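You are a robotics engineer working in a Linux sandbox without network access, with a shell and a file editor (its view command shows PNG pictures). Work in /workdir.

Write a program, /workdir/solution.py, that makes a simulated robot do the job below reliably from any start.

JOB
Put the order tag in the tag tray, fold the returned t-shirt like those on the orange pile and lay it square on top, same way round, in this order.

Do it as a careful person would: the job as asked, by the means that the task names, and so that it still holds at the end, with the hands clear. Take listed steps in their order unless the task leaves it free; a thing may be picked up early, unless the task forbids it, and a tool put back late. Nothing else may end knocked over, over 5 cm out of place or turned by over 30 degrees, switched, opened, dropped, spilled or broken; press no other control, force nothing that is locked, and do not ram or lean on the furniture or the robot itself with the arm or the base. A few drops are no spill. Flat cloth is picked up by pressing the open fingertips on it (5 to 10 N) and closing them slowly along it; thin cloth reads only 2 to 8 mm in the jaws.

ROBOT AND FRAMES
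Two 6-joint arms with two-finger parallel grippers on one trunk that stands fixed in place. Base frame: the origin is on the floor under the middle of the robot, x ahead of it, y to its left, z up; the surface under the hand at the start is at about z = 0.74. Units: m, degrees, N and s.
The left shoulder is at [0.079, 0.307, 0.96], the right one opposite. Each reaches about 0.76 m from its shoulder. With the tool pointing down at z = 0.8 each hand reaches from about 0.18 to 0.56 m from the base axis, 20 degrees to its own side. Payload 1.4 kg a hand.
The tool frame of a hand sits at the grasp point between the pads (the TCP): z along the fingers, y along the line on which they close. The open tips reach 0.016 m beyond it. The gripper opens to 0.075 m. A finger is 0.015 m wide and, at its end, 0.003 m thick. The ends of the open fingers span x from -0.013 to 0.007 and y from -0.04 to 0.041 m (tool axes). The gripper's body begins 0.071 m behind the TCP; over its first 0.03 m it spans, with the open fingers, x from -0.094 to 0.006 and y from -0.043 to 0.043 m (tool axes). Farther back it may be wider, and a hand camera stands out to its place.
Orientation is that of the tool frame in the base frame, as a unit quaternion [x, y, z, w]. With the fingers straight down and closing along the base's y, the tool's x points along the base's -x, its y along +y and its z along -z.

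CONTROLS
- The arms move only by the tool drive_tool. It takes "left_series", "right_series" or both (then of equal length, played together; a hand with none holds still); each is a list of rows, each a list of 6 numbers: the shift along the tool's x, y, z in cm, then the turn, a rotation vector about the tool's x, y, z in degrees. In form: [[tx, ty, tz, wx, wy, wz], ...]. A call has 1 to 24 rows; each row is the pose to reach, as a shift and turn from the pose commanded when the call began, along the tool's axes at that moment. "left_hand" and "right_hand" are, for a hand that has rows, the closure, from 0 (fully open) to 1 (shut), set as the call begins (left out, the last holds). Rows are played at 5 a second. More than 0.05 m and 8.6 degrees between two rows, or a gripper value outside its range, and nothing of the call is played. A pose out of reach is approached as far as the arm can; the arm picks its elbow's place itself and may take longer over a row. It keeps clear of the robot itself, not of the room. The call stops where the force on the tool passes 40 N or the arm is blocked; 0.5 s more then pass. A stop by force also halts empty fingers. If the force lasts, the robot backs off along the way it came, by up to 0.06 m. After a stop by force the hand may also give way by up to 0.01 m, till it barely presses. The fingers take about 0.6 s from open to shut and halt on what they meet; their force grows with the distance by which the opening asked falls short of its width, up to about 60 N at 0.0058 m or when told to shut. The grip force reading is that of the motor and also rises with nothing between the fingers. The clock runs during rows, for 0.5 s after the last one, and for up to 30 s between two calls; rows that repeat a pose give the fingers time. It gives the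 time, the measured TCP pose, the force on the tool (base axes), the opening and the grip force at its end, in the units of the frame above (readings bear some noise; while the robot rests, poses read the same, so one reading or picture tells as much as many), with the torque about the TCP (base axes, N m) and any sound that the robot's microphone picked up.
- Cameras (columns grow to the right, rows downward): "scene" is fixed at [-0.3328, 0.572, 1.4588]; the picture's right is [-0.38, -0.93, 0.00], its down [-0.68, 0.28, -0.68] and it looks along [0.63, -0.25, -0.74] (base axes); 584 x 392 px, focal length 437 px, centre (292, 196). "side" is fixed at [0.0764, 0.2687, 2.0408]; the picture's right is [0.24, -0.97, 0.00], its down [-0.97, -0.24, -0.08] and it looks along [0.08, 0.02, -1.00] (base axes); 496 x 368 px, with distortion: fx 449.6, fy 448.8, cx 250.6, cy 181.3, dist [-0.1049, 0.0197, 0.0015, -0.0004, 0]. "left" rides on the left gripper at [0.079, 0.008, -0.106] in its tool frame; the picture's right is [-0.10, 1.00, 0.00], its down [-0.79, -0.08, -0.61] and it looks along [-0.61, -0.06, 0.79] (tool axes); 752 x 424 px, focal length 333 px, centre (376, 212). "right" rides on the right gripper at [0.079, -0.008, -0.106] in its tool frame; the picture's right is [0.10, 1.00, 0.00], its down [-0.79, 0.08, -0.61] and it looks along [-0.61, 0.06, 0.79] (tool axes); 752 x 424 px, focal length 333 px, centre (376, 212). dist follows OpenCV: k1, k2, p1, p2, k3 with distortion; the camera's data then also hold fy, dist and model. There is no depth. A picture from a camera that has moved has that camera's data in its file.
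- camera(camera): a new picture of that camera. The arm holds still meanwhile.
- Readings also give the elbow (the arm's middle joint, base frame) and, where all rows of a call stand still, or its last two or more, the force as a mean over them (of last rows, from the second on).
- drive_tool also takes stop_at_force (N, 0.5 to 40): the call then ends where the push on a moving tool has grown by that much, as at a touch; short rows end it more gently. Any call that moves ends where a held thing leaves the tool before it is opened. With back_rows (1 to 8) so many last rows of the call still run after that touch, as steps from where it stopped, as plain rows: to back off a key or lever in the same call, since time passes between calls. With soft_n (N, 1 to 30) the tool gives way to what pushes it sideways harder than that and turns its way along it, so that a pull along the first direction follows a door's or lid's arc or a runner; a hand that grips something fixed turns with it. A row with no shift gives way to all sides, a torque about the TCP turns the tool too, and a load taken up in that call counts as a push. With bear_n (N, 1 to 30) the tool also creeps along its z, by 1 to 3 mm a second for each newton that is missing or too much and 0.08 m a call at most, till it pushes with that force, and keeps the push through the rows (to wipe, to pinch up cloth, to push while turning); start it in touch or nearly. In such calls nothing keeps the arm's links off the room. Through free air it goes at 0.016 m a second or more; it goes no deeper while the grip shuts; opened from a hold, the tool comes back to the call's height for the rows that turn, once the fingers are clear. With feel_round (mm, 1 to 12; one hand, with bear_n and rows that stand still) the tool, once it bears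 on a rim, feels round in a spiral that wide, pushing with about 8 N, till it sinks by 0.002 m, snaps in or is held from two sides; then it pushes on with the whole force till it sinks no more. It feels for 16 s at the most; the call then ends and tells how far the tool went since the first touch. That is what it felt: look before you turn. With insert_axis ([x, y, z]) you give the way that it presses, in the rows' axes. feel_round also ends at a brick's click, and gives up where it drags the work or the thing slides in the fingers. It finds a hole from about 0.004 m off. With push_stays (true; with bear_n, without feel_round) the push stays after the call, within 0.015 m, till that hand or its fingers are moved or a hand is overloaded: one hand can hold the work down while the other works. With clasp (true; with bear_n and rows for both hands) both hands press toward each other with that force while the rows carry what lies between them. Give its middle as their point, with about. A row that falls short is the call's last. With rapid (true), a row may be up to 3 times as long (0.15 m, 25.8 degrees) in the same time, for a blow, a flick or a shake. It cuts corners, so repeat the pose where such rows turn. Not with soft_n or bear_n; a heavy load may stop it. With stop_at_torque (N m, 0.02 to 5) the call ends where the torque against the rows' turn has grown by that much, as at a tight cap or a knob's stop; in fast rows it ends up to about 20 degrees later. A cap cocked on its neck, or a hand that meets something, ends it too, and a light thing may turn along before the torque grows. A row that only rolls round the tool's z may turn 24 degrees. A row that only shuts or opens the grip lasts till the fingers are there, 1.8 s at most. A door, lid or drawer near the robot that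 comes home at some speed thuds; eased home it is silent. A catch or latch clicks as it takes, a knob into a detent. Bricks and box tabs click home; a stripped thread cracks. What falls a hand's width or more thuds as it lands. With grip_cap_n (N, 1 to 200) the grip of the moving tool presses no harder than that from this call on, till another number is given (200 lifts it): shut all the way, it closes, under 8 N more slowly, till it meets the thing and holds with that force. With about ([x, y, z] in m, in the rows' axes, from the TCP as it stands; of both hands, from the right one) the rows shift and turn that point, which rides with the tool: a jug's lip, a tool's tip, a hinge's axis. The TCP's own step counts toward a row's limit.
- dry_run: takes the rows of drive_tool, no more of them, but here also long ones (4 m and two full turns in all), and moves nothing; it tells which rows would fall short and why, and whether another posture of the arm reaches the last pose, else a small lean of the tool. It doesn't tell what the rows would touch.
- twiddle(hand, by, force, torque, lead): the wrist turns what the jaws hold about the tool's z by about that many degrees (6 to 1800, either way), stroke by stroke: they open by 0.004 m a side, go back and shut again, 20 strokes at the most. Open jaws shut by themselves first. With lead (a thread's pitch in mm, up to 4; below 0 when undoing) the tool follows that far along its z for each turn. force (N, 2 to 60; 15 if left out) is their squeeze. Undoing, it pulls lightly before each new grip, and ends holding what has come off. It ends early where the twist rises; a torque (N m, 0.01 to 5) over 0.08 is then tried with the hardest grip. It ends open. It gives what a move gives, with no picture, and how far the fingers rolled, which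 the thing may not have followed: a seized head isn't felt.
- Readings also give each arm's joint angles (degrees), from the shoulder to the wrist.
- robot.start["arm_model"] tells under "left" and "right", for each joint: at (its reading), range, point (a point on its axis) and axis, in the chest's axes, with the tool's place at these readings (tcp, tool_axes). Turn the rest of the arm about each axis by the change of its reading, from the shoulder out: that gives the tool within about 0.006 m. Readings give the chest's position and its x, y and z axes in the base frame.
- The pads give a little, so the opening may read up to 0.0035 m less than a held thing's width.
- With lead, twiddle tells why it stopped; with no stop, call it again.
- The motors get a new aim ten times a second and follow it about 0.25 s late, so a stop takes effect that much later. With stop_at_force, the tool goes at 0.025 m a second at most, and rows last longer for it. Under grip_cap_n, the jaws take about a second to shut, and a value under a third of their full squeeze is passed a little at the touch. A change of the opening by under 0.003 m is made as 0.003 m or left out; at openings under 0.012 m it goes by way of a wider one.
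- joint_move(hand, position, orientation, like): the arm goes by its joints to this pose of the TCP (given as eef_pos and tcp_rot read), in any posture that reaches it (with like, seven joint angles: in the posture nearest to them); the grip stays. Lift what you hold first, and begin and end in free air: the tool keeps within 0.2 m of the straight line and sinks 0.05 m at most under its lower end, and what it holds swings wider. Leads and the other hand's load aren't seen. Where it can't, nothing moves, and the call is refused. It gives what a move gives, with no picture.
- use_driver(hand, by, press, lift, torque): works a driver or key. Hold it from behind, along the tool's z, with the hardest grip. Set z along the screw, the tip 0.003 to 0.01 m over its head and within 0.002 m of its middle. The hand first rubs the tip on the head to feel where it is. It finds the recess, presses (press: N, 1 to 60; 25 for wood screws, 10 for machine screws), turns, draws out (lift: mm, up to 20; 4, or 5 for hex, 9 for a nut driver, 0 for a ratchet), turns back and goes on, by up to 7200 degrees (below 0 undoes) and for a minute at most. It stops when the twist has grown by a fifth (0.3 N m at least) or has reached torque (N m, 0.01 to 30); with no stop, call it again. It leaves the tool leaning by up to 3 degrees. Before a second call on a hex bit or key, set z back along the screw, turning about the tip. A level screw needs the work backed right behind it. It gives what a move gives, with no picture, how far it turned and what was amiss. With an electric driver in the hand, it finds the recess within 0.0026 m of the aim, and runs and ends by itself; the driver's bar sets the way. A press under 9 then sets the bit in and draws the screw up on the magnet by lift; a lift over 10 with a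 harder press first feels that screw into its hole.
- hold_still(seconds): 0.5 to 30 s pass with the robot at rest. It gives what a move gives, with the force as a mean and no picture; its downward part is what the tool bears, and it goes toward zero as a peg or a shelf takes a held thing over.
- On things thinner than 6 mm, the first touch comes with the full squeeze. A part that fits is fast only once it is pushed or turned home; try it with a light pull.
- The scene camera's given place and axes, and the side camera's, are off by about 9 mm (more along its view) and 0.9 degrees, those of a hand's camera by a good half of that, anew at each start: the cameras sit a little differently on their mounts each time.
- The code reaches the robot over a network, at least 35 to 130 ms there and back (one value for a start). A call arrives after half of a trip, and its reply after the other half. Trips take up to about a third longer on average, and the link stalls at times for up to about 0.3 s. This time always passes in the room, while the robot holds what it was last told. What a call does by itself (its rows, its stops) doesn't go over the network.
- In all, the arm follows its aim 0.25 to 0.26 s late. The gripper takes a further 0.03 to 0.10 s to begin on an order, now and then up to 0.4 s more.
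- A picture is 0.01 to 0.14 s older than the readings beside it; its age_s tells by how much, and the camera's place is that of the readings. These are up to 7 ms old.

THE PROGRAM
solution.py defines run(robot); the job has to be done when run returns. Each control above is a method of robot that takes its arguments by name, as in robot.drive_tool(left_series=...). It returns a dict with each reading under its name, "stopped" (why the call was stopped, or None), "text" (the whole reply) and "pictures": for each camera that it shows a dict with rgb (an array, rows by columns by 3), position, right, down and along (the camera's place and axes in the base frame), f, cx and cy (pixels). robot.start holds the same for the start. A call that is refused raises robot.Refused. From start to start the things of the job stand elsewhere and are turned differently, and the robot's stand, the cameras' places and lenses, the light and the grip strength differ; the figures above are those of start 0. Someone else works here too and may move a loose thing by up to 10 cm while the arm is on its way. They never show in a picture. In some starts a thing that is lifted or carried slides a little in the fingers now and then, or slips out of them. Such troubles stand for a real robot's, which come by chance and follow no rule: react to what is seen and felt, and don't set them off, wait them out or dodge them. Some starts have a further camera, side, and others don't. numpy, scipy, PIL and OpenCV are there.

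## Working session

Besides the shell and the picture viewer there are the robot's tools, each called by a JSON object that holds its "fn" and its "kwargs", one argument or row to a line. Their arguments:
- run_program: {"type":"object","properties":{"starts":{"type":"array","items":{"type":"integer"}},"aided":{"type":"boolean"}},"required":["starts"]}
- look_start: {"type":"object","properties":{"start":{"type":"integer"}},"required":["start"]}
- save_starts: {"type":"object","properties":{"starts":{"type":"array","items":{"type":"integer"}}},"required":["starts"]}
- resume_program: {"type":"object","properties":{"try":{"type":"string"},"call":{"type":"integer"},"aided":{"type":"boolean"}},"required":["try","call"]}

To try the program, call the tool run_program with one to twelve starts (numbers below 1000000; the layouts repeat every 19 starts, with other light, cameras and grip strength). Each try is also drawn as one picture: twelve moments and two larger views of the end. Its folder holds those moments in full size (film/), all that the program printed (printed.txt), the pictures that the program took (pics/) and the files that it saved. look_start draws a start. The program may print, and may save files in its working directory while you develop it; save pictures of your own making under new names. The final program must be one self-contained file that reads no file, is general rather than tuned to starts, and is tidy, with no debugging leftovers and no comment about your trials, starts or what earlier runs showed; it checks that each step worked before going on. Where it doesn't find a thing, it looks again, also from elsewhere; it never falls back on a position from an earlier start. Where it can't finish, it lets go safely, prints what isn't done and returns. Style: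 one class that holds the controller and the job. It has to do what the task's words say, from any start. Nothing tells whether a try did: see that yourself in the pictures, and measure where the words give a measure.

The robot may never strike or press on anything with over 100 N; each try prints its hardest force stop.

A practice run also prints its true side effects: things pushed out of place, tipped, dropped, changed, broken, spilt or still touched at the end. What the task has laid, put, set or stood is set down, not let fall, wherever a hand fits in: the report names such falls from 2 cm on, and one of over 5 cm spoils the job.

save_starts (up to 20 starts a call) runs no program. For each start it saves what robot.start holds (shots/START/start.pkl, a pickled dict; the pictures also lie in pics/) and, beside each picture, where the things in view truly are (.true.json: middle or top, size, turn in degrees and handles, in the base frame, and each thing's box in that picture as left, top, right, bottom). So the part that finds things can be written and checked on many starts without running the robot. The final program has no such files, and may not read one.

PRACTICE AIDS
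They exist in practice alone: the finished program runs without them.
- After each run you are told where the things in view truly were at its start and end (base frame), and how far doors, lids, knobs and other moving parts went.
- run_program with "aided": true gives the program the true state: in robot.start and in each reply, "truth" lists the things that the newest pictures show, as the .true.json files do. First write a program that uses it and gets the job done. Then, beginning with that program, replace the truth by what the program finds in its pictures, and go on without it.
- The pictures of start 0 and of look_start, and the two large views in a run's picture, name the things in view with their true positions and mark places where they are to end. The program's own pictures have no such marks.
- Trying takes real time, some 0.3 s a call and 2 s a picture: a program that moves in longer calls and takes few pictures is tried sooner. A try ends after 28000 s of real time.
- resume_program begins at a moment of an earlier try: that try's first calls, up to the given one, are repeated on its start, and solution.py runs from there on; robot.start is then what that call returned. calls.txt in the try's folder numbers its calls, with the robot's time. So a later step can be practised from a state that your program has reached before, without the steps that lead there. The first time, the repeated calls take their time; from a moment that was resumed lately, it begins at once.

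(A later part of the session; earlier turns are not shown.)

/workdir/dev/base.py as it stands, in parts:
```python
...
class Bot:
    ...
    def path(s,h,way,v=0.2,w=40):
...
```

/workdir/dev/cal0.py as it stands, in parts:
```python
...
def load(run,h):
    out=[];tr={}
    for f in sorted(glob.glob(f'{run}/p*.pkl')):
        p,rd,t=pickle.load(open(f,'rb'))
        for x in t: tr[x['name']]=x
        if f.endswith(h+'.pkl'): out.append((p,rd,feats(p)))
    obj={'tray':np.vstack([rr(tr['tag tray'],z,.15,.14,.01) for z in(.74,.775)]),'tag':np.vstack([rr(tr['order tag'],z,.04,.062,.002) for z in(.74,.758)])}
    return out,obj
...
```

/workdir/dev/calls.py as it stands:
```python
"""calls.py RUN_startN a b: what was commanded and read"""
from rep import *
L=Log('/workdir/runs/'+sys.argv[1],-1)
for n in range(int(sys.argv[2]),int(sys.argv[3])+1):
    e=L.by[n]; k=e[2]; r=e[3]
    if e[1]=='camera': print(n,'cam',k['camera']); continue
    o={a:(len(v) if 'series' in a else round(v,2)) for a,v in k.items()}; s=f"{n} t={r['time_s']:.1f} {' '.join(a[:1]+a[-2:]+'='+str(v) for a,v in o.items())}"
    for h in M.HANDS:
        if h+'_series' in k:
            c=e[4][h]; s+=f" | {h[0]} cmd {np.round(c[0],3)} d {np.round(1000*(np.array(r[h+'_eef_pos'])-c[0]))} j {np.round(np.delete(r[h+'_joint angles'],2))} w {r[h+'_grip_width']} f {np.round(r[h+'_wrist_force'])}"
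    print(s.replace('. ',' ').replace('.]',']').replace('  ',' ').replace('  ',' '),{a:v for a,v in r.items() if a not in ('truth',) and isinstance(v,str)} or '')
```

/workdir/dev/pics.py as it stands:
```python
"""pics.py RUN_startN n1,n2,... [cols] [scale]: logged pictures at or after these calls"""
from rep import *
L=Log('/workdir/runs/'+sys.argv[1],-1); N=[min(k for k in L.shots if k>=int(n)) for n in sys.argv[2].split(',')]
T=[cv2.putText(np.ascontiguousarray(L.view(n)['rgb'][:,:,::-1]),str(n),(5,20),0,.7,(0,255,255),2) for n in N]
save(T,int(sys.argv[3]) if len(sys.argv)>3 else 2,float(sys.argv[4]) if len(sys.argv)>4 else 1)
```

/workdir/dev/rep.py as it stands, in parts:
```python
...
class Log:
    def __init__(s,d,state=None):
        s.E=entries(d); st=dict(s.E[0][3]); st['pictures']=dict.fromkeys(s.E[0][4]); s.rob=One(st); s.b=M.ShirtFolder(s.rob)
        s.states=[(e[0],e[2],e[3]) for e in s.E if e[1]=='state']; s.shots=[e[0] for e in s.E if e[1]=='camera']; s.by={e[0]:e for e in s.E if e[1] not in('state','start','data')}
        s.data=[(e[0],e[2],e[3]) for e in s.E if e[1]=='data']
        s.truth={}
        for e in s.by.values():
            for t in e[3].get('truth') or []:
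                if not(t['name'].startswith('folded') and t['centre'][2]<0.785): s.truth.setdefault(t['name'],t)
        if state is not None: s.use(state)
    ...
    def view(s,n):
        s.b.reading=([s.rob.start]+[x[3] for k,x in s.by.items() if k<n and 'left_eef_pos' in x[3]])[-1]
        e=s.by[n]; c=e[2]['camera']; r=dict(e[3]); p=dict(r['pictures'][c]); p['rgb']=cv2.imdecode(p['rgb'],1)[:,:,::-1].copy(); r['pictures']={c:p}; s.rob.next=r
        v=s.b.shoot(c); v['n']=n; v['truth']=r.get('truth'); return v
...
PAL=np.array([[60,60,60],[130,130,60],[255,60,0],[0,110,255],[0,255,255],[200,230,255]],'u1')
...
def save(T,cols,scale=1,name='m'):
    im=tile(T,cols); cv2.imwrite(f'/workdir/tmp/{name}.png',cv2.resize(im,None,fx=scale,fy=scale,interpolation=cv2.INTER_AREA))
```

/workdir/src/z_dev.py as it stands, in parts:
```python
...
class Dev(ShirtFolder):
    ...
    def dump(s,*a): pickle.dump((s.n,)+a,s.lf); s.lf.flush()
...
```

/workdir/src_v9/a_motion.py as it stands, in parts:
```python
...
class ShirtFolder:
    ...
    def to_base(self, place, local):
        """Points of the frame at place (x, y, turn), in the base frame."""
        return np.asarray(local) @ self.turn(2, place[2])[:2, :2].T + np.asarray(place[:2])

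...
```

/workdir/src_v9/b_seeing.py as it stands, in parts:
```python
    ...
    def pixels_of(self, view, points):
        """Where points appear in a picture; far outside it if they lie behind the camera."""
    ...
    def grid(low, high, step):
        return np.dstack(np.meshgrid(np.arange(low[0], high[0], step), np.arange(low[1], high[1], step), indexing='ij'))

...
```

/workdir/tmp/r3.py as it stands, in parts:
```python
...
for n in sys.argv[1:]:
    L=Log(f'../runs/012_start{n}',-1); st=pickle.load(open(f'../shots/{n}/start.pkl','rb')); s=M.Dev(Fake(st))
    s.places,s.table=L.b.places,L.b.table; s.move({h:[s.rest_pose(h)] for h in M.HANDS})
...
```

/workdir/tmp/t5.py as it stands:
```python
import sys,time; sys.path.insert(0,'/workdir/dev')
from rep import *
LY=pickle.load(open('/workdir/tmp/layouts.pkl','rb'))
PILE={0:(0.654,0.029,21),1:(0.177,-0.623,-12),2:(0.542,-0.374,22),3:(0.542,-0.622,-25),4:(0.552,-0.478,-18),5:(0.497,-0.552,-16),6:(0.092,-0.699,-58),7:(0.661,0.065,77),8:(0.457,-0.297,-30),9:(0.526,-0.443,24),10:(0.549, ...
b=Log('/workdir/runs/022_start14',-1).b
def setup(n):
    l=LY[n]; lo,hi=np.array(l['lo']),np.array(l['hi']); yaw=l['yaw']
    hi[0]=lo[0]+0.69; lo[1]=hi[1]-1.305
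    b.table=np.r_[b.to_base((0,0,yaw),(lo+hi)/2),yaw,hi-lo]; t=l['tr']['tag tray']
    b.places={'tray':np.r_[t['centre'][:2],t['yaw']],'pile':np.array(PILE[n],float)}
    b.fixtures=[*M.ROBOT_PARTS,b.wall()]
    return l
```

View /workdir/tmp/m.png

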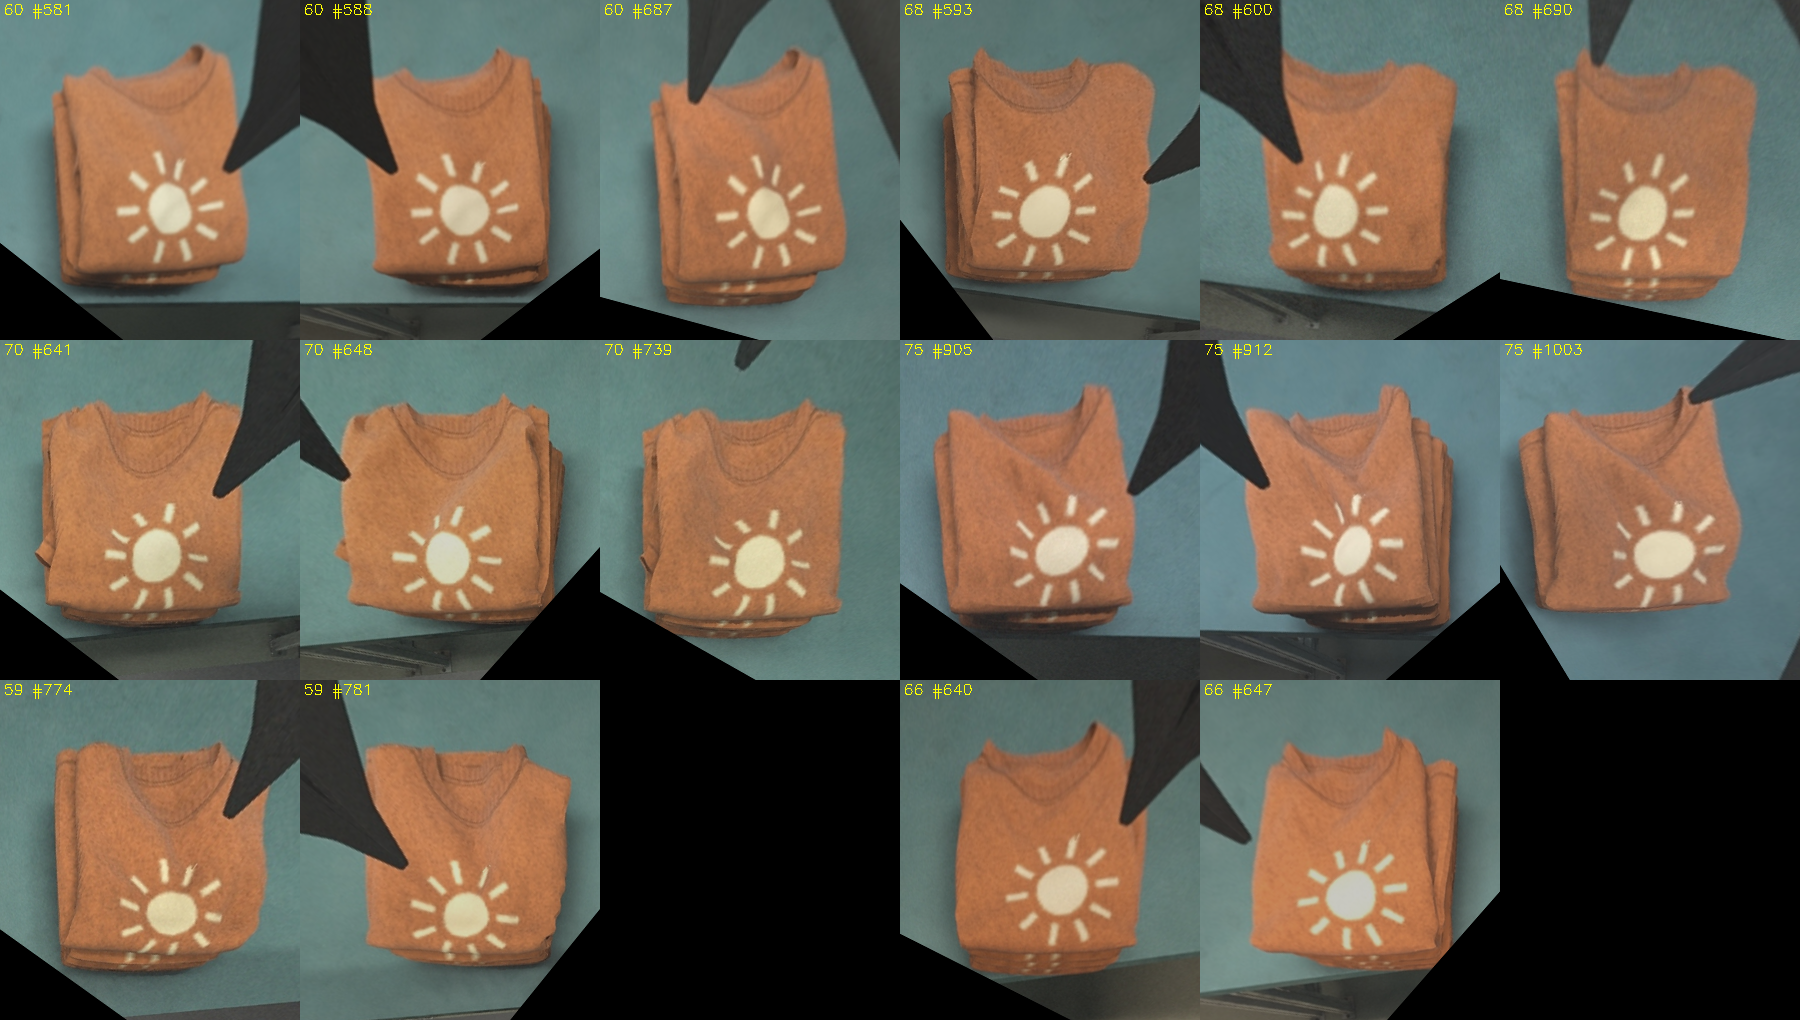

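```bash
cd /workdir/dev; export OMP_NUM_THREADS=1; grep -n "pinch\|shirt area" ../runs/037_start58/trace.txt | head -8; python pics.py 037_start58 92,94,96,98,100,102,104,106,108,110,112,113 4 0.6; python calls.py 037_start58 88 114 | cut -c1-160
```

```text
4:[113] t=132/177 shirt area 0.034 open 0.22
10:[142] t=165/203 pinch left [0.358 0.346] shift [0. 0.] miss [10. -1. 28.] tilt 4 w 0.064
12:[170] t=196/238 shirt area 0.035 open 0.22
18:[199] t=230/272 pinch left [0.505 0.194] shift [0. 0.] miss [-2. 10. 25.] tilt 4 w 0.064
20:[227] t=262/314 shirt area 0.034 open 0.22
26:[256] t=295/352 pinch left [0.504 0.194] shift [0. 0.] miss [-0. 12. 29.] tilt 4 w 0.064
28:[284] t=326/388 shirt area 0.036 open 0.22
34:[313] t=360/449 pinch left [0.504 0.194] shift [0. 0.] miss [-4.  9. 27.] tilt 4 w 0.064
88 t=103.6 rid=1 res=5 rnd=1.0 | r cmd [ 0.171 -0.49 0.995] d [-1 -1 -0] j [-64 -1 103 80 89 18] w 0.0 f [ 0 0 -0] 
89 cam right
90 t=106.8 rid=1 les=9 lnd=1.0 | l cmd [0.225 0.134 1.042] d [-2 -3 1] j [46 -4 93 83 90 1] w 0.0 f [ 1 -2 1] 
91 cam left
92 t=108.6 rid=1 les=5 lnd=1.0 | l cmd [0.292 0.21 1.042] d [ 0 -2 0] j [22 -1 90 83 90 0] w 0.0 f [-1 1 -1] 
93 cam left
94 t=111.1 rid=1 les=9 | l cmd [0.239 0.467 1.042] d [ 1 -1 0] j [-42 -2 91 83 90 1] w 0.0 f [-0 1 1] 
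95 t=114.3 rid=1 res=13 rnd=1.0 | r cmd [ 0.185 -0.118 1.034] d [1 3 2] j [55 -6 96 83 89 2] w 0.0 f [-1 -1 -1] 
96 cam right
97 t=116.0 rid=1 res=5 rnd=1.0 | r cmd [ 0.334 -0.133 1.035] d [-1 -0 3] j [31 14 74 83 90 2] w 0.0 f [-1 -1 -0] 
98 cam right
99 t=118.5 rid=1 res=9 | r cmd [ 0.221 -0.465 1.034] d [ 2 -2 0] j [-46 -4 95 82 90 2] w 0.0 f [-1 -0 0] 
100 cam scene
101 cam side
102 t=121.3 rid=1 les=9 lnd=1.0 | l cmd [0.254 0.169 1.042] d [ 1 -1 -0] j [34 -4 93 83 90 0] w 0.0 f [ 1 -1 0] 
103 cam left
104 t=123.8 rid=1 les=9 lnd=1.0 | l cmd [0.245 0.444 1.042] d [ 1 -1 2] j [-38 -4 93 83 90 0] w 0.0 f [-1 -1 -1] 
105 cam left
106 t=125.5 rid=1 les=5 | l cmd [0.239 0.467 1.042] d [-0 -1 -1] j [-43 -2 91 83 90 0] w 0.0 f [-1 -0 -2] 
107 t=128.1 rid=1 res=10 rnd=1.0 | r cmd [0.235 0.015 1.035] d [1 1 0] j [60 22 64 83 89 1] w 0.0 f [-1 -2 -2] 
108 cam right
109 t=129.8 rid=1 res=5 rnd=1.0 | r cmd [ 0.423 -0.153 1.035] d [-0 -3 -0] j [21 26 59 81 90 1] w 0.0 f [-1 1 -1] 
110 cam right
111 t=132.3 rid=1 res=9 | r cmd [ 0.221 -0.465 1.034] d [1 0 2] j [-46 -4 95 83 90 2] w 0.0 f [-0 -1 -0] 
112 cam scene
113 cam side
114 t=135.2 rid=1 les=5 lnd=0.47 | l cmd [0.366 0.337 0.806] d [2 1 1] j [ -7 30 108 44 90 0] w 0.0402 f [-1 -0 2] 
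```

View /workdir/tmp/m.png

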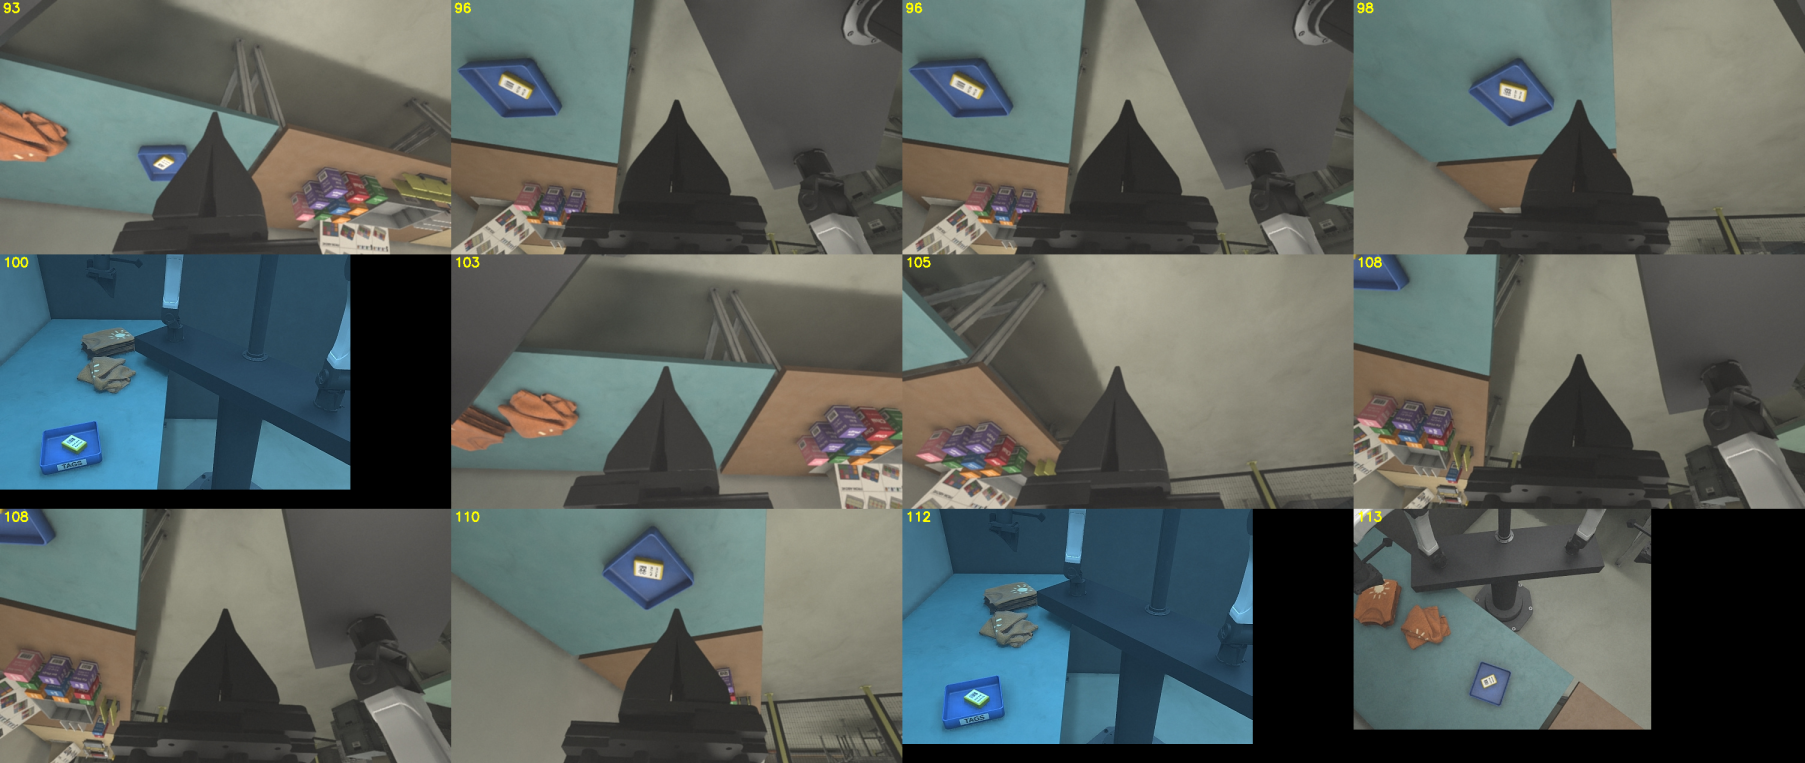

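```bash
cd /workdir/dev; export OMP_NUM_THREADS=1; ls ../shots | tr '\n' ' '; cat > ../tmp/t60.py <<'E'
import sys; sys.path.insert(0,'/workdir/dev')
from rep import *
L=Log('/workdir/runs/037_start58',0); print(L.b.table,L.b.places); print({k:np.round(v,2) for k,v in L.b.errors.items()})
T=[]
for n in L.shots[:4]+[93,98]:
    v=L.view(n); T+=[v['rgb'][:,:,::-1],PAL[v['labels']]]
save(T,4,0.6)
E
python ../tmp/t60.py
```

```text
0 1 10 11 12 13 14 15 16 17 18 2 3 4 5 6 7 8 9 [ -0.069  -0.436 -42.958   1.48    1.925] {'tray': array([  0.611,  -0.125, -24.369]), 'tag': array([  0.461,  -0.051, -22.381]), 'pile': array([  0.186,  -0.627, 346.542])}
{'left': array([-0.38, -0.64, -0.07,  0.01,  0.  , -0.  ,  2.04,  0.46,  0.1 ,  1.08, -0.17, -0.31]), 'right': array([-0.15, -0.87, -0.16,  0.  ,  0.  , -0.01,  1.49,  0.85, -2.33, -0.21, -0.62,  1.43]), 'scene': array([-0.82, -0.54, -0.76,  0.  ,  0.01,  0.  ,  0.  ,  0.  ,  0.  ,  0.  ,  0.  ,  0.  ]), 'side': array([ 0.49, -0.63,  0.87,  0.01,  0.01,  0.  ,  0.  ,  0.  ,  0.  ,  0.  ,  0.  ,  0.  ])}
```

View /workdir/tmp/m.png

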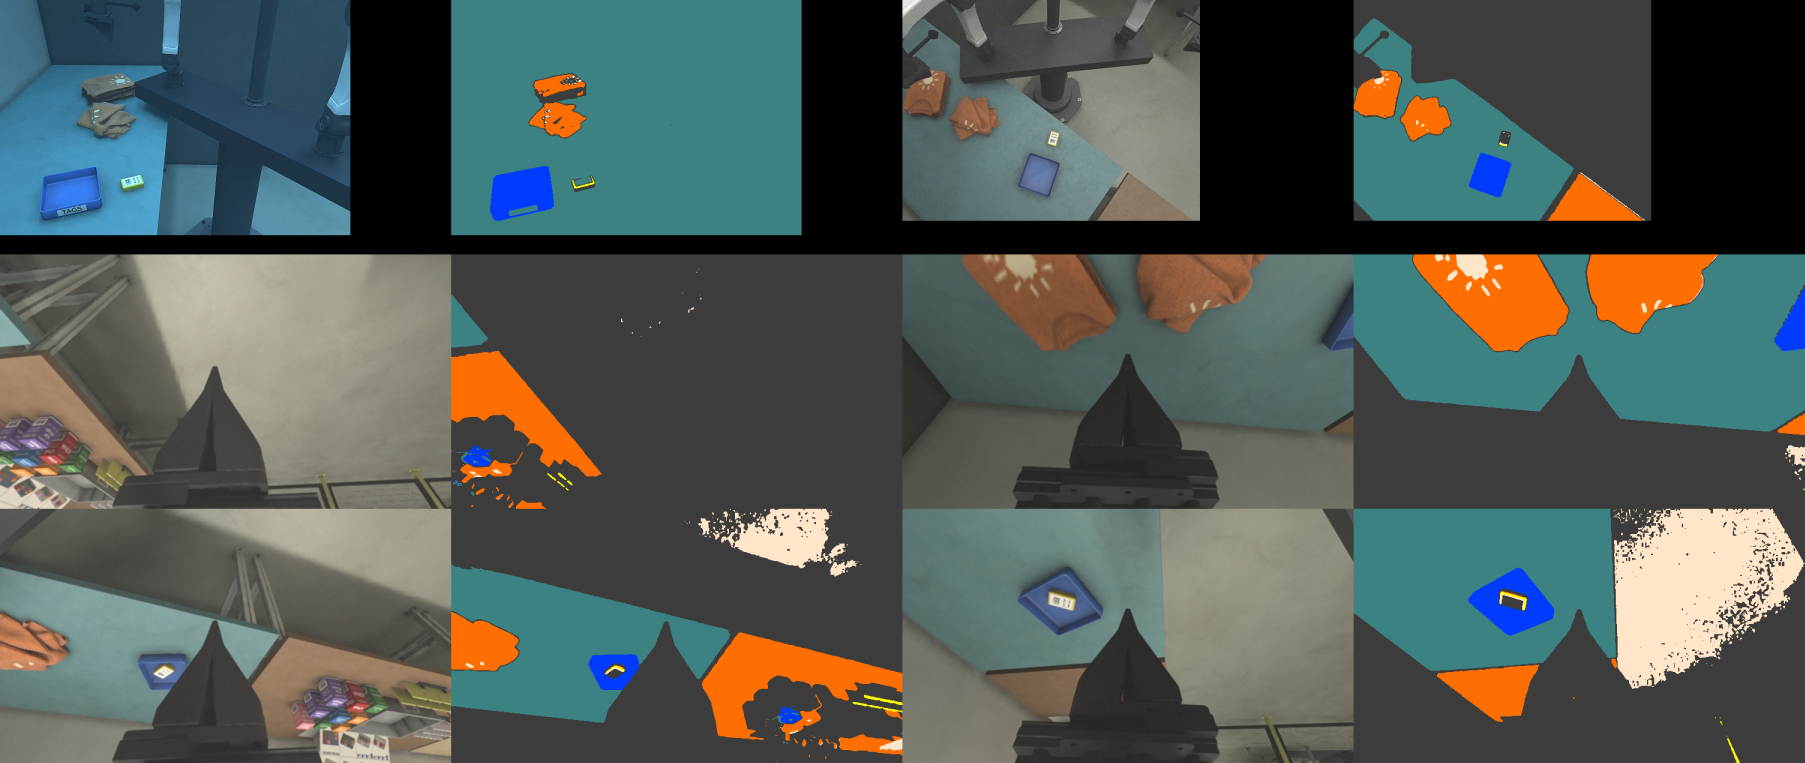

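{"fn": "save_starts", "kwargs": {
  "starts": [500,501,502,503,504,505,506,507,508,509,510,511,512,513,514,515,516,517,518,519]
}}

```text
shots/500: start.pkl, pics/000_scene.true.json, pics/000_right.true.json, pics/000_left.true.json, pics/000_side.true.json
shots/501: start.pkl, pics/000_scene.true.json, pics/000_right.true.json, pics/000_left.true.json, pics/000_side.true.json
shots/502: start.pkl, pics/000_scene.true.json, pics/000_right.true.json, pics/000_left.true.json, pics/000_side.true.json
shots/503: start.pkl, pics/000_scene.true.json, pics/000_right.true.json, pics/000_left.true.json, pics/000_side.true.json
shots/504: start.pkl, pics/000_scene.true.json, pics/000_right.true.json, pics/000_left.true.json, pics/000_side.true.json
shots/505: start.pkl, pics/000_scene.true.json, pics/000_right.true.json, pics/000_left.true.json, pics/000_side.true.json
shots/506: start.pkl, pics/000_scene.true.json, pics/000_right.true.json, pics/000_left.true.json, pics/000_side.true.json
shots/507: start.pkl, pics/000_scene.true.json, pics/000_right.true.json, pics/000_left.true.json, pics/000_side.true.json
shots/508: start.pkl, pics/000_scene.true.json, pics/000_right.true.json, pics/000_left.true.json, pics/000_side.true.json
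shots/509: start.pkl, pics/000_scene.true.json, pics/000_right.true.json, pics/000_left.true.json, pics/000_side.true.json
shots/510: start.pkl, pics/000_scene.true.json, pics/000_right.true.json, pics/000_left.true.json, pics/000_side.true.json
shots/511: start.pkl, pics/000_scene.true.json, pics/000_right.true.json, pics/000_left.true.json, pics/000_side.true.json
shots/512: start.pkl, pics/000_scene.true.json, pics/000_right.true.json, pics/000_left.true.json, pics/000_side.true.json
shots/513: start.pkl, pics/000_scene.true.json, pics/000_right.true.json, pics/000_left.true.json, pics/000_side.true.json
shots/514: start.pkl, pics/000_scene.true.json, pics/000_right.true.json, pics/000_left.true.json, pics/000_side.true.json
shots/515: start.pkl, pics/000_scene.true.json, pics/000_right.true.json, pics/000_left.true.json, pics/000_side.true.json
shots/516: start.pkl, pics/000_scene.true.json, pics/000_right.true.json, pics/000_left.true.json, pics/000_side.true.json
shots/517: start.pkl, pics/000_scene.true.json, pics/000_right.true.json, pics/000_left.true.json, pics/000_side.true.json
shots/518: start.pkl, pics/000_scene.true.json, pics/000_right.true.json, pics/000_left.true.json, pics/000_side.true.json
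shots/519: start.pkl, pics/000_scene.true.json, pics/000_right.true.json, pics/000_left.true.json, pics/000_side.true.json
```

{"fn": "save_starts", "kwargs": {
  "starts": [520,521,522,523,524,525,526,527,528,529,530,531,532,533,534,535,536,537,538,539]
}}

```text
shots/520: start.pkl, pics/000_scene.true.json, pics/000_right.true.json, pics/000_left.true.json, pics/000_side.true.json
shots/521: start.pkl, pics/000_scene.true.json, pics/000_right.true.json, pics/000_left.true.json, pics/000_side.true.json
shots/522: start.pkl, pics/000_scene.true.json, pics/000_right.true.json, pics/000_left.true.json, pics/000_side.true.json
shots/523: start.pkl, pics/000_scene.true.json, pics/000_right.true.json, pics/000_left.true.json, pics/000_side.true.json
shots/524: start.pkl, pics/000_scene.true.json, pics/000_right.true.json, pics/000_left.true.json, pics/000_side.true.json
shots/525: start.pkl, pics/000_scene.true.json, pics/000_right.true.json, pics/000_left.true.json, pics/000_side.true.json
shots/526: start.pkl, pics/000_scene.true.json, pics/000_right.true.json, pics/000_left.true.json, pics/000_side.true.json
shots/527: start.pkl, pics/000_scene.true.json, pics/000_right.true.json, pics/000_left.true.json, pics/000_side.true.json
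shots/528: start.pkl, pics/000_scene.true.json, pics/000_right.true.json, pics/000_left.true.json, pics/000_side.true.json
shots/529: start.pkl, pics/000_scene.true.json, pics/000_right.true.json, pics/000_left.true.json, pics/000_side.true.json
shots/530: start.pkl, pics/000_scene.true.json, pics/000_right.true.json, pics/000_left.true.json, pics/000_side.true.json
shots/531: start.pkl, pics/000_scene.true.json, pics/000_right.true.json, pics/000_left.true.json, pics/000_side.true.json
shots/532: start.pkl, pics/000_scene.true.json, pics/000_right.true.json, pics/000_left.true.json, pics/000_side.true.json
shots/533: start.pkl, pics/000_scene.true.json, pics/000_right.true.json, pics/000_left.true.json, pics/000_side.true.json
shots/534: start.pkl, pics/000_scene.true.json, pics/000_right.true.json, pics/000_left.true.json, pics/000_side.true.json
shots/535: start.pkl, pics/000_scene.true.json, pics/000_right.true.json, pics/000_left.true.json, pics/000_side.true.json
shots/536: start.pkl, pics/000_scene.true.json, pics/000_right.true.json, pics/000_left.true.json, pics/000_side.true.json
shots/537: start.pkl, pics/000_scene.true.json, pics/000_right.true.json, pics/000_left.true.json, pics/000_side.true.json
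shots/538: start.pkl, pics/000_scene.true.json, pics/000_right.true.json, pics/000_left.true.json, pics/000_side.true.json
shots/539: start.pkl, pics/000_scene.true.json, pics/000_right.true.json, pics/000_left.true.json, pics/000_side.true.json
```

{"fn": "save_starts", "kwargs": {
  "starts": [540,541,542,543,544,545,546,547,548,549,550,551,552,553,554,555,556,557,558,58]
}}

```text
shots/540: start.pkl, pics/000_scene.true.json, pics/000_right.true.json, pics/000_left.true.json, pics/000_side.true.json
shots/541: start.pkl, pics/000_scene.true.json, pics/000_right.true.json, pics/000_left.true.json, pics/000_side.true.json
shots/542: start.pkl, pics/000_scene.true.json, pics/000_right.true.json, pics/000_left.true.json, pics/000_side.true.json
shots/543: start.pkl, pics/000_scene.true.json, pics/000_right.true.json, pics/000_left.true.json, pics/000_side.true.json
shots/544: start.pkl, pics/000_scene.true.json, pics/000_right.true.json, pics/000_left.true.json, pics/000_side.true.json
shots/545: start.pkl, pics/000_scene.true.json, pics/000_right.true.json, pics/000_left.true.json, pics/000_side.true.json
shots/546: start.pkl, pics/000_scene.true.json, pics/000_right.true.json, pics/000_left.true.json, pics/000_side.true.json
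shots/547: start.pkl, pics/000_scene.true.json, pics/000_right.true.json, pics/000_left.true.json, pics/000_side.true.json
shots/548: start.pkl, pics/000_scene.true.json, pics/000_right.true.json, pics/000_left.true.json, pics/000_side.true.json
shots/549: start.pkl, pics/000_scene.true.json, pics/000_right.true.json, pics/000_left.true.json, pics/000_side.true.json
shots/550: start.pkl, pics/000_scene.true.json, pics/000_right.true.json, pics/000_left.true.json, pics/000_side.true.json
shots/551: start.pkl, pics/000_scene.true.json, pics/000_right.true.json, pics/000_left.true.json, pics/000_side.true.json
shots/552: start.pkl, pics/000_scene.true.json, pics/000_right.true.json, pics/000_left.true.json, pics/000_side.true.json
shots/553: start.pkl, pics/000_scene.true.json, pics/000_right.true.json, pics/000_left.true.json, pics/000_side.true.json
shots/554: start.pkl, pics/000_scene.true.json, pics/000_right.true.json, pics/000_left.true.json, pics/000_side.true.json
shots/555: start.pkl, pics/000_scene.true.json, pics/000_right.true.json, pics/000_left.true.json, pics/000_side.true.json
shots/556: start.pkl, pics/000_scene.true.json, pics/000_right.true.json, pics/000_left.true.json, pics/000_side.true.json
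shots/557: start.pkl, pics/000_scene.true.json, pics/000_right.true.json, pics/000_left.true.json, pics/000_side.true.json
shots/558: start.pkl, pics/000_scene.true.json, pics/000_right.true.json, pics/000_left.true.json, pics/000_side.true.json
shots/58: start.pkl, pics/000_scene.true.json, pics/000_right.true.json, pics/000_left.true.json, pics/000_side.true.json
```

```bash
cd /workdir/dev; export OMP_NUM_THREADS=1; cat > ../tmp/t61.py <<'E'
import sys; sys.path.insert(0,'/workdir/dev')
from rep import *
T=[]
cam=sys.argv[1]
for d in sorted(glob.glob('/workdir/shots/*'),key=lambda d:int(d.split('/')[-1])):
    s=pickle.load(open(d+'/start.pkl','rb'))
    if cam not in s['pictures']: continue
    im=cv2.resize(s['pictures'][cam]['rgb'][:,:,::-1],(190,120),interpolation=cv2.INTER_AREA)
    T.append(cv2.putText(im,d.split('/')[-1],(2,12),0,.45,(0,255,255),1))
save(T,10,name=sys.argv[2])
E
python ../tmp/t61.py scene m; python ../tmp/t61.py right m2
```

```text
(no output)
```

View /workdir/tmp/m.png

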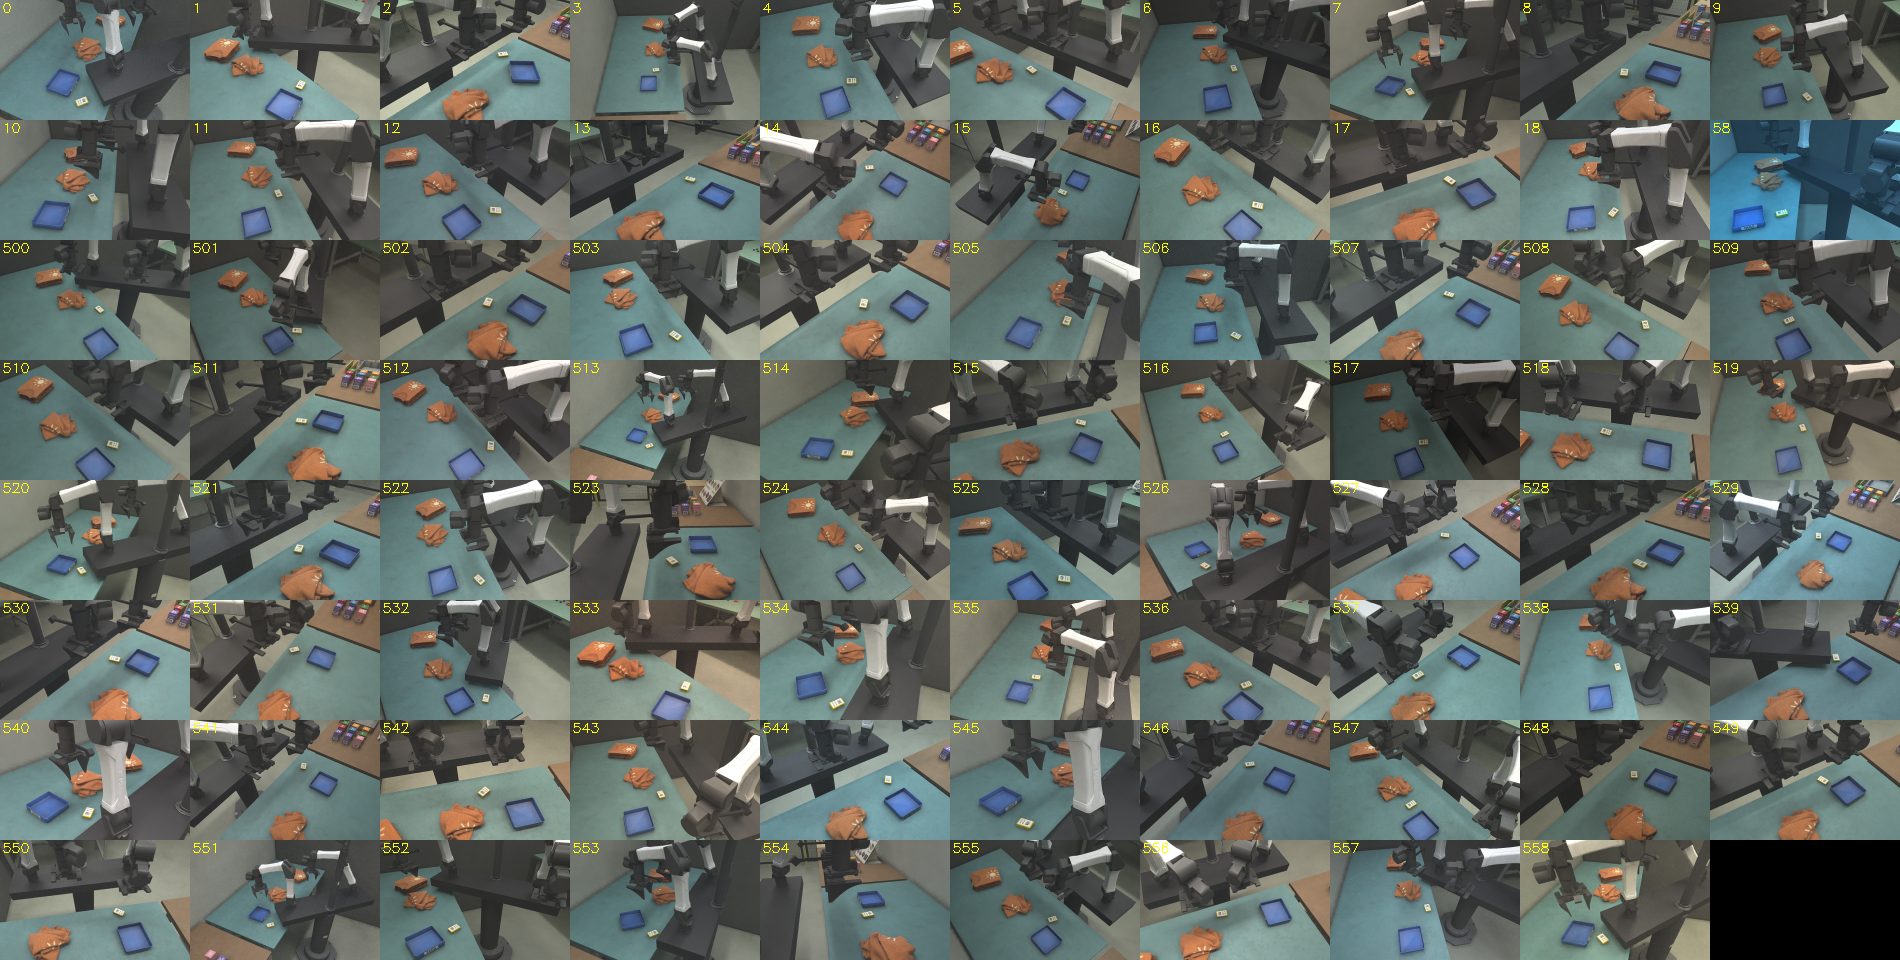

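View /workdir/tmp/m2.png

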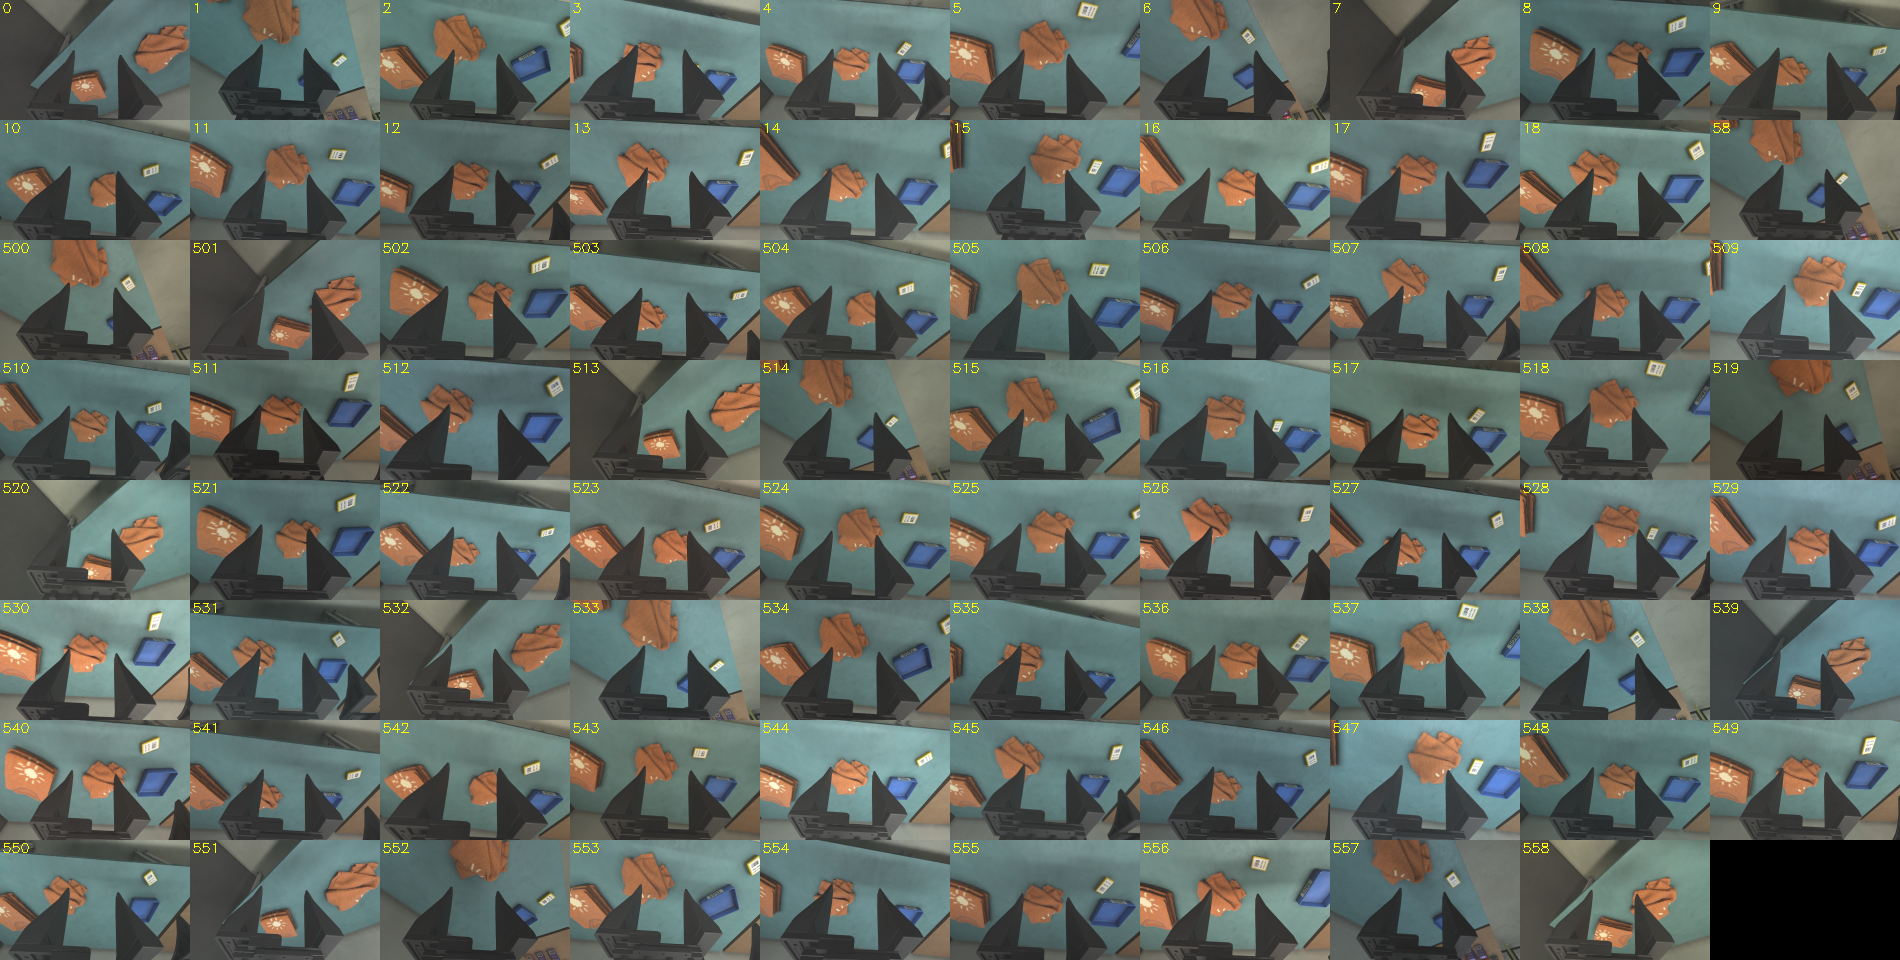

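```bash
cd /workdir/dev; export OMP_NUM_THREADS=1; cat > ../tmp/t62.py <<'E'
import sys; sys.path.insert(0,'/workdir/tmp')
from t5 import *
R=[]
for d in sorted(glob.glob('/workdir/shots/*'),key=lambda d:int(d.split('/')[-1])):
    n=int(d.split('/')[-1]); s=pickle.load(open(d+'/start.pkl','rb')); setup(n%19)
    for cam,p in s['pictures'].items():
        im=cv2.GaussianBlur(p['rgb'].astype('f4'),(0,0),1.5)+4; ch=np.log(im[...,[0,2]]/im[...,1:2]); g=im[...,1]
        v=dict(camera='x',tool=None,position=np.array(p['position']),axes=np.array([p['right'],p['down'],p['along']]),dist=p.get('dist'),focal=np.array([p['f'],p['f']]),centre=np.array([p['cx'],p['cy']])); b.errors['x']=np.zeros(12)
        G=b.to_base(b.table,b.grid((-.3,-.6),(.3,.6),.01)); px=b.pixels_of(v,np.dstack([G,np.full(G.shape[:2],.74)])).reshape(-1,2).astype(int)
        px=px[(px>=0).all(1)&(px[:,0]<g.shape[1])&(px[:,1]<g.shape[0])]
        dark=g<np.percentile(g,15); neutral=np.median(ch[dark],0)
        if len(px)<200: R.append((n,cam,*neutral,np.median(g[dark]),np.nan,np.nan,np.nan)); continue
        c=ch[px[:,1],px[:,0]]; gg=g[px[:,1],px[:,0]]; m=(c[:,0]<neutral[0]-.1)&(c[:,1]<neutral[1]+.15)
        R.append((n,cam,*neutral,np.median(g[dark]),*(np.median(c[m],0) if m.sum()>50 else (np.nan,np.nan)),np.median(gg[m]) if m.sum()>50 else np.nan))
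pickle.dump(R,open('/workdir/tmp/casts.pkl','wb'))
for cam in ('scene','side','left','right'):
    A=np.array([[r[0],*r[2:]] for r in R if r[1]==cam]); d=A[:,4:6]-A[:,1:3]
    print(cam,len(A),'neutral',np.nanpercentile(A[:,1:3],[0,5,50,95,100],axis=0).T.round(2).tolist(),'\n  table',np.nanpercentile(A[:,4:6],[0,5,50,95,100],axis=0).T.round(2).tolist(),'\n  diff',np.nanpercentile(d,[0,5,50,95,100],axis=0).T.round(2).tolist(),'g',np.nanpercentile(A[:,6],[0,5,50,95,100]).round(), np.nanpercentile(A[:,3],[0,5,50,95,100]).round())
    for a in A[(np.abs(A[:,1:3]).max(1)>.1)|(np.abs(A[:,4]+.25)>.13)|(np.abs(A[:,5])>.1)]: print('     ',a.round(2))
E
python ../tmp/t62.py
```

```text
scene 79 neutral [[-0.54, -0.09, -0.01, 0.04, 0.12], [-0.1, -0.07, -0.02, 0.02, 0.25]] 
  table [[-0.73, -0.29, -0.23, -0.18, -0.12], [-0.1, -0.07, -0.02, 0.03, 0.23]] 
  diff [[-0.26, -0.25, -0.23, -0.19, -0.17], [-0.04, -0.03, -0.0, 0.03, 0.03]] g [ 78. 108. 131. 157. 166.] [34. 47. 56. 65. 67.]
      [ 58.    -0.54   0.25  58.41  -0.73   0.23 130.47]
      [529.    -0.1    0.05  64.45  -0.31   0.06 159.25]
      [533.     0.12  -0.1   55.64  -0.12  -0.08 147.53]
      [558.     0.03  -0.09  66.96  -0.21  -0.1  145.13]
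side 79 neutral [[-0.05, -0.04, -0.0, 0.04, 0.05], [-0.08, -0.07, -0.02, 0.01, 0.02]] 
  table [[-0.27, -0.25, -0.21, -0.17, -0.14], [-0.09, -0.06, -0.02, 0.02, 0.04]] 
  diff [[-0.23, -0.23, -0.21, -0.19, -0.18], [-0.02, -0.01, -0.0, 0.02, 0.04]] g [ 89. 105. 120. 138. 152.] [49. 56. 66. 77. 83.]
left 79 neutral [[-0.14, -0.07, -0.02, 0.03, 0.06], [-0.06, -0.05, -0.02, 0.02, 0.04]] 
  table [[-0.37, -0.31, -0.25, -0.2, -0.18], [-0.09, -0.07, -0.02, 0.04, 0.05]] 
  diff [[-0.28, -0.26, -0.23, -0.21, -0.21], [-0.04, -0.03, -0.0, 0.02, 0.03]] g [100. 108. 125. 148. 192.] [41. 46. 54. 61. 80.]
      [521.    -0.14   0.04  71.24  -0.37   0.04 161.07]
right 79 neutral [[-0.08, -0.05, -0.01, 0.03, 0.07], [-0.07, -0.05, -0.01, 0.02, 0.02]] 
  table [[-0.32, -0.29, -0.24, -0.2, -0.17], [-0.09, -0.07, -0.02, 0.03, 0.05]] 
  diff [[-0.26, -0.26, -0.23, -0.22, -0.21], [-0.04, -0.03, -0.0, 0.02, 0.03]] g [ 93. 110. 127. 152. 166.] [37. 46. 54. 64. 69.]
```

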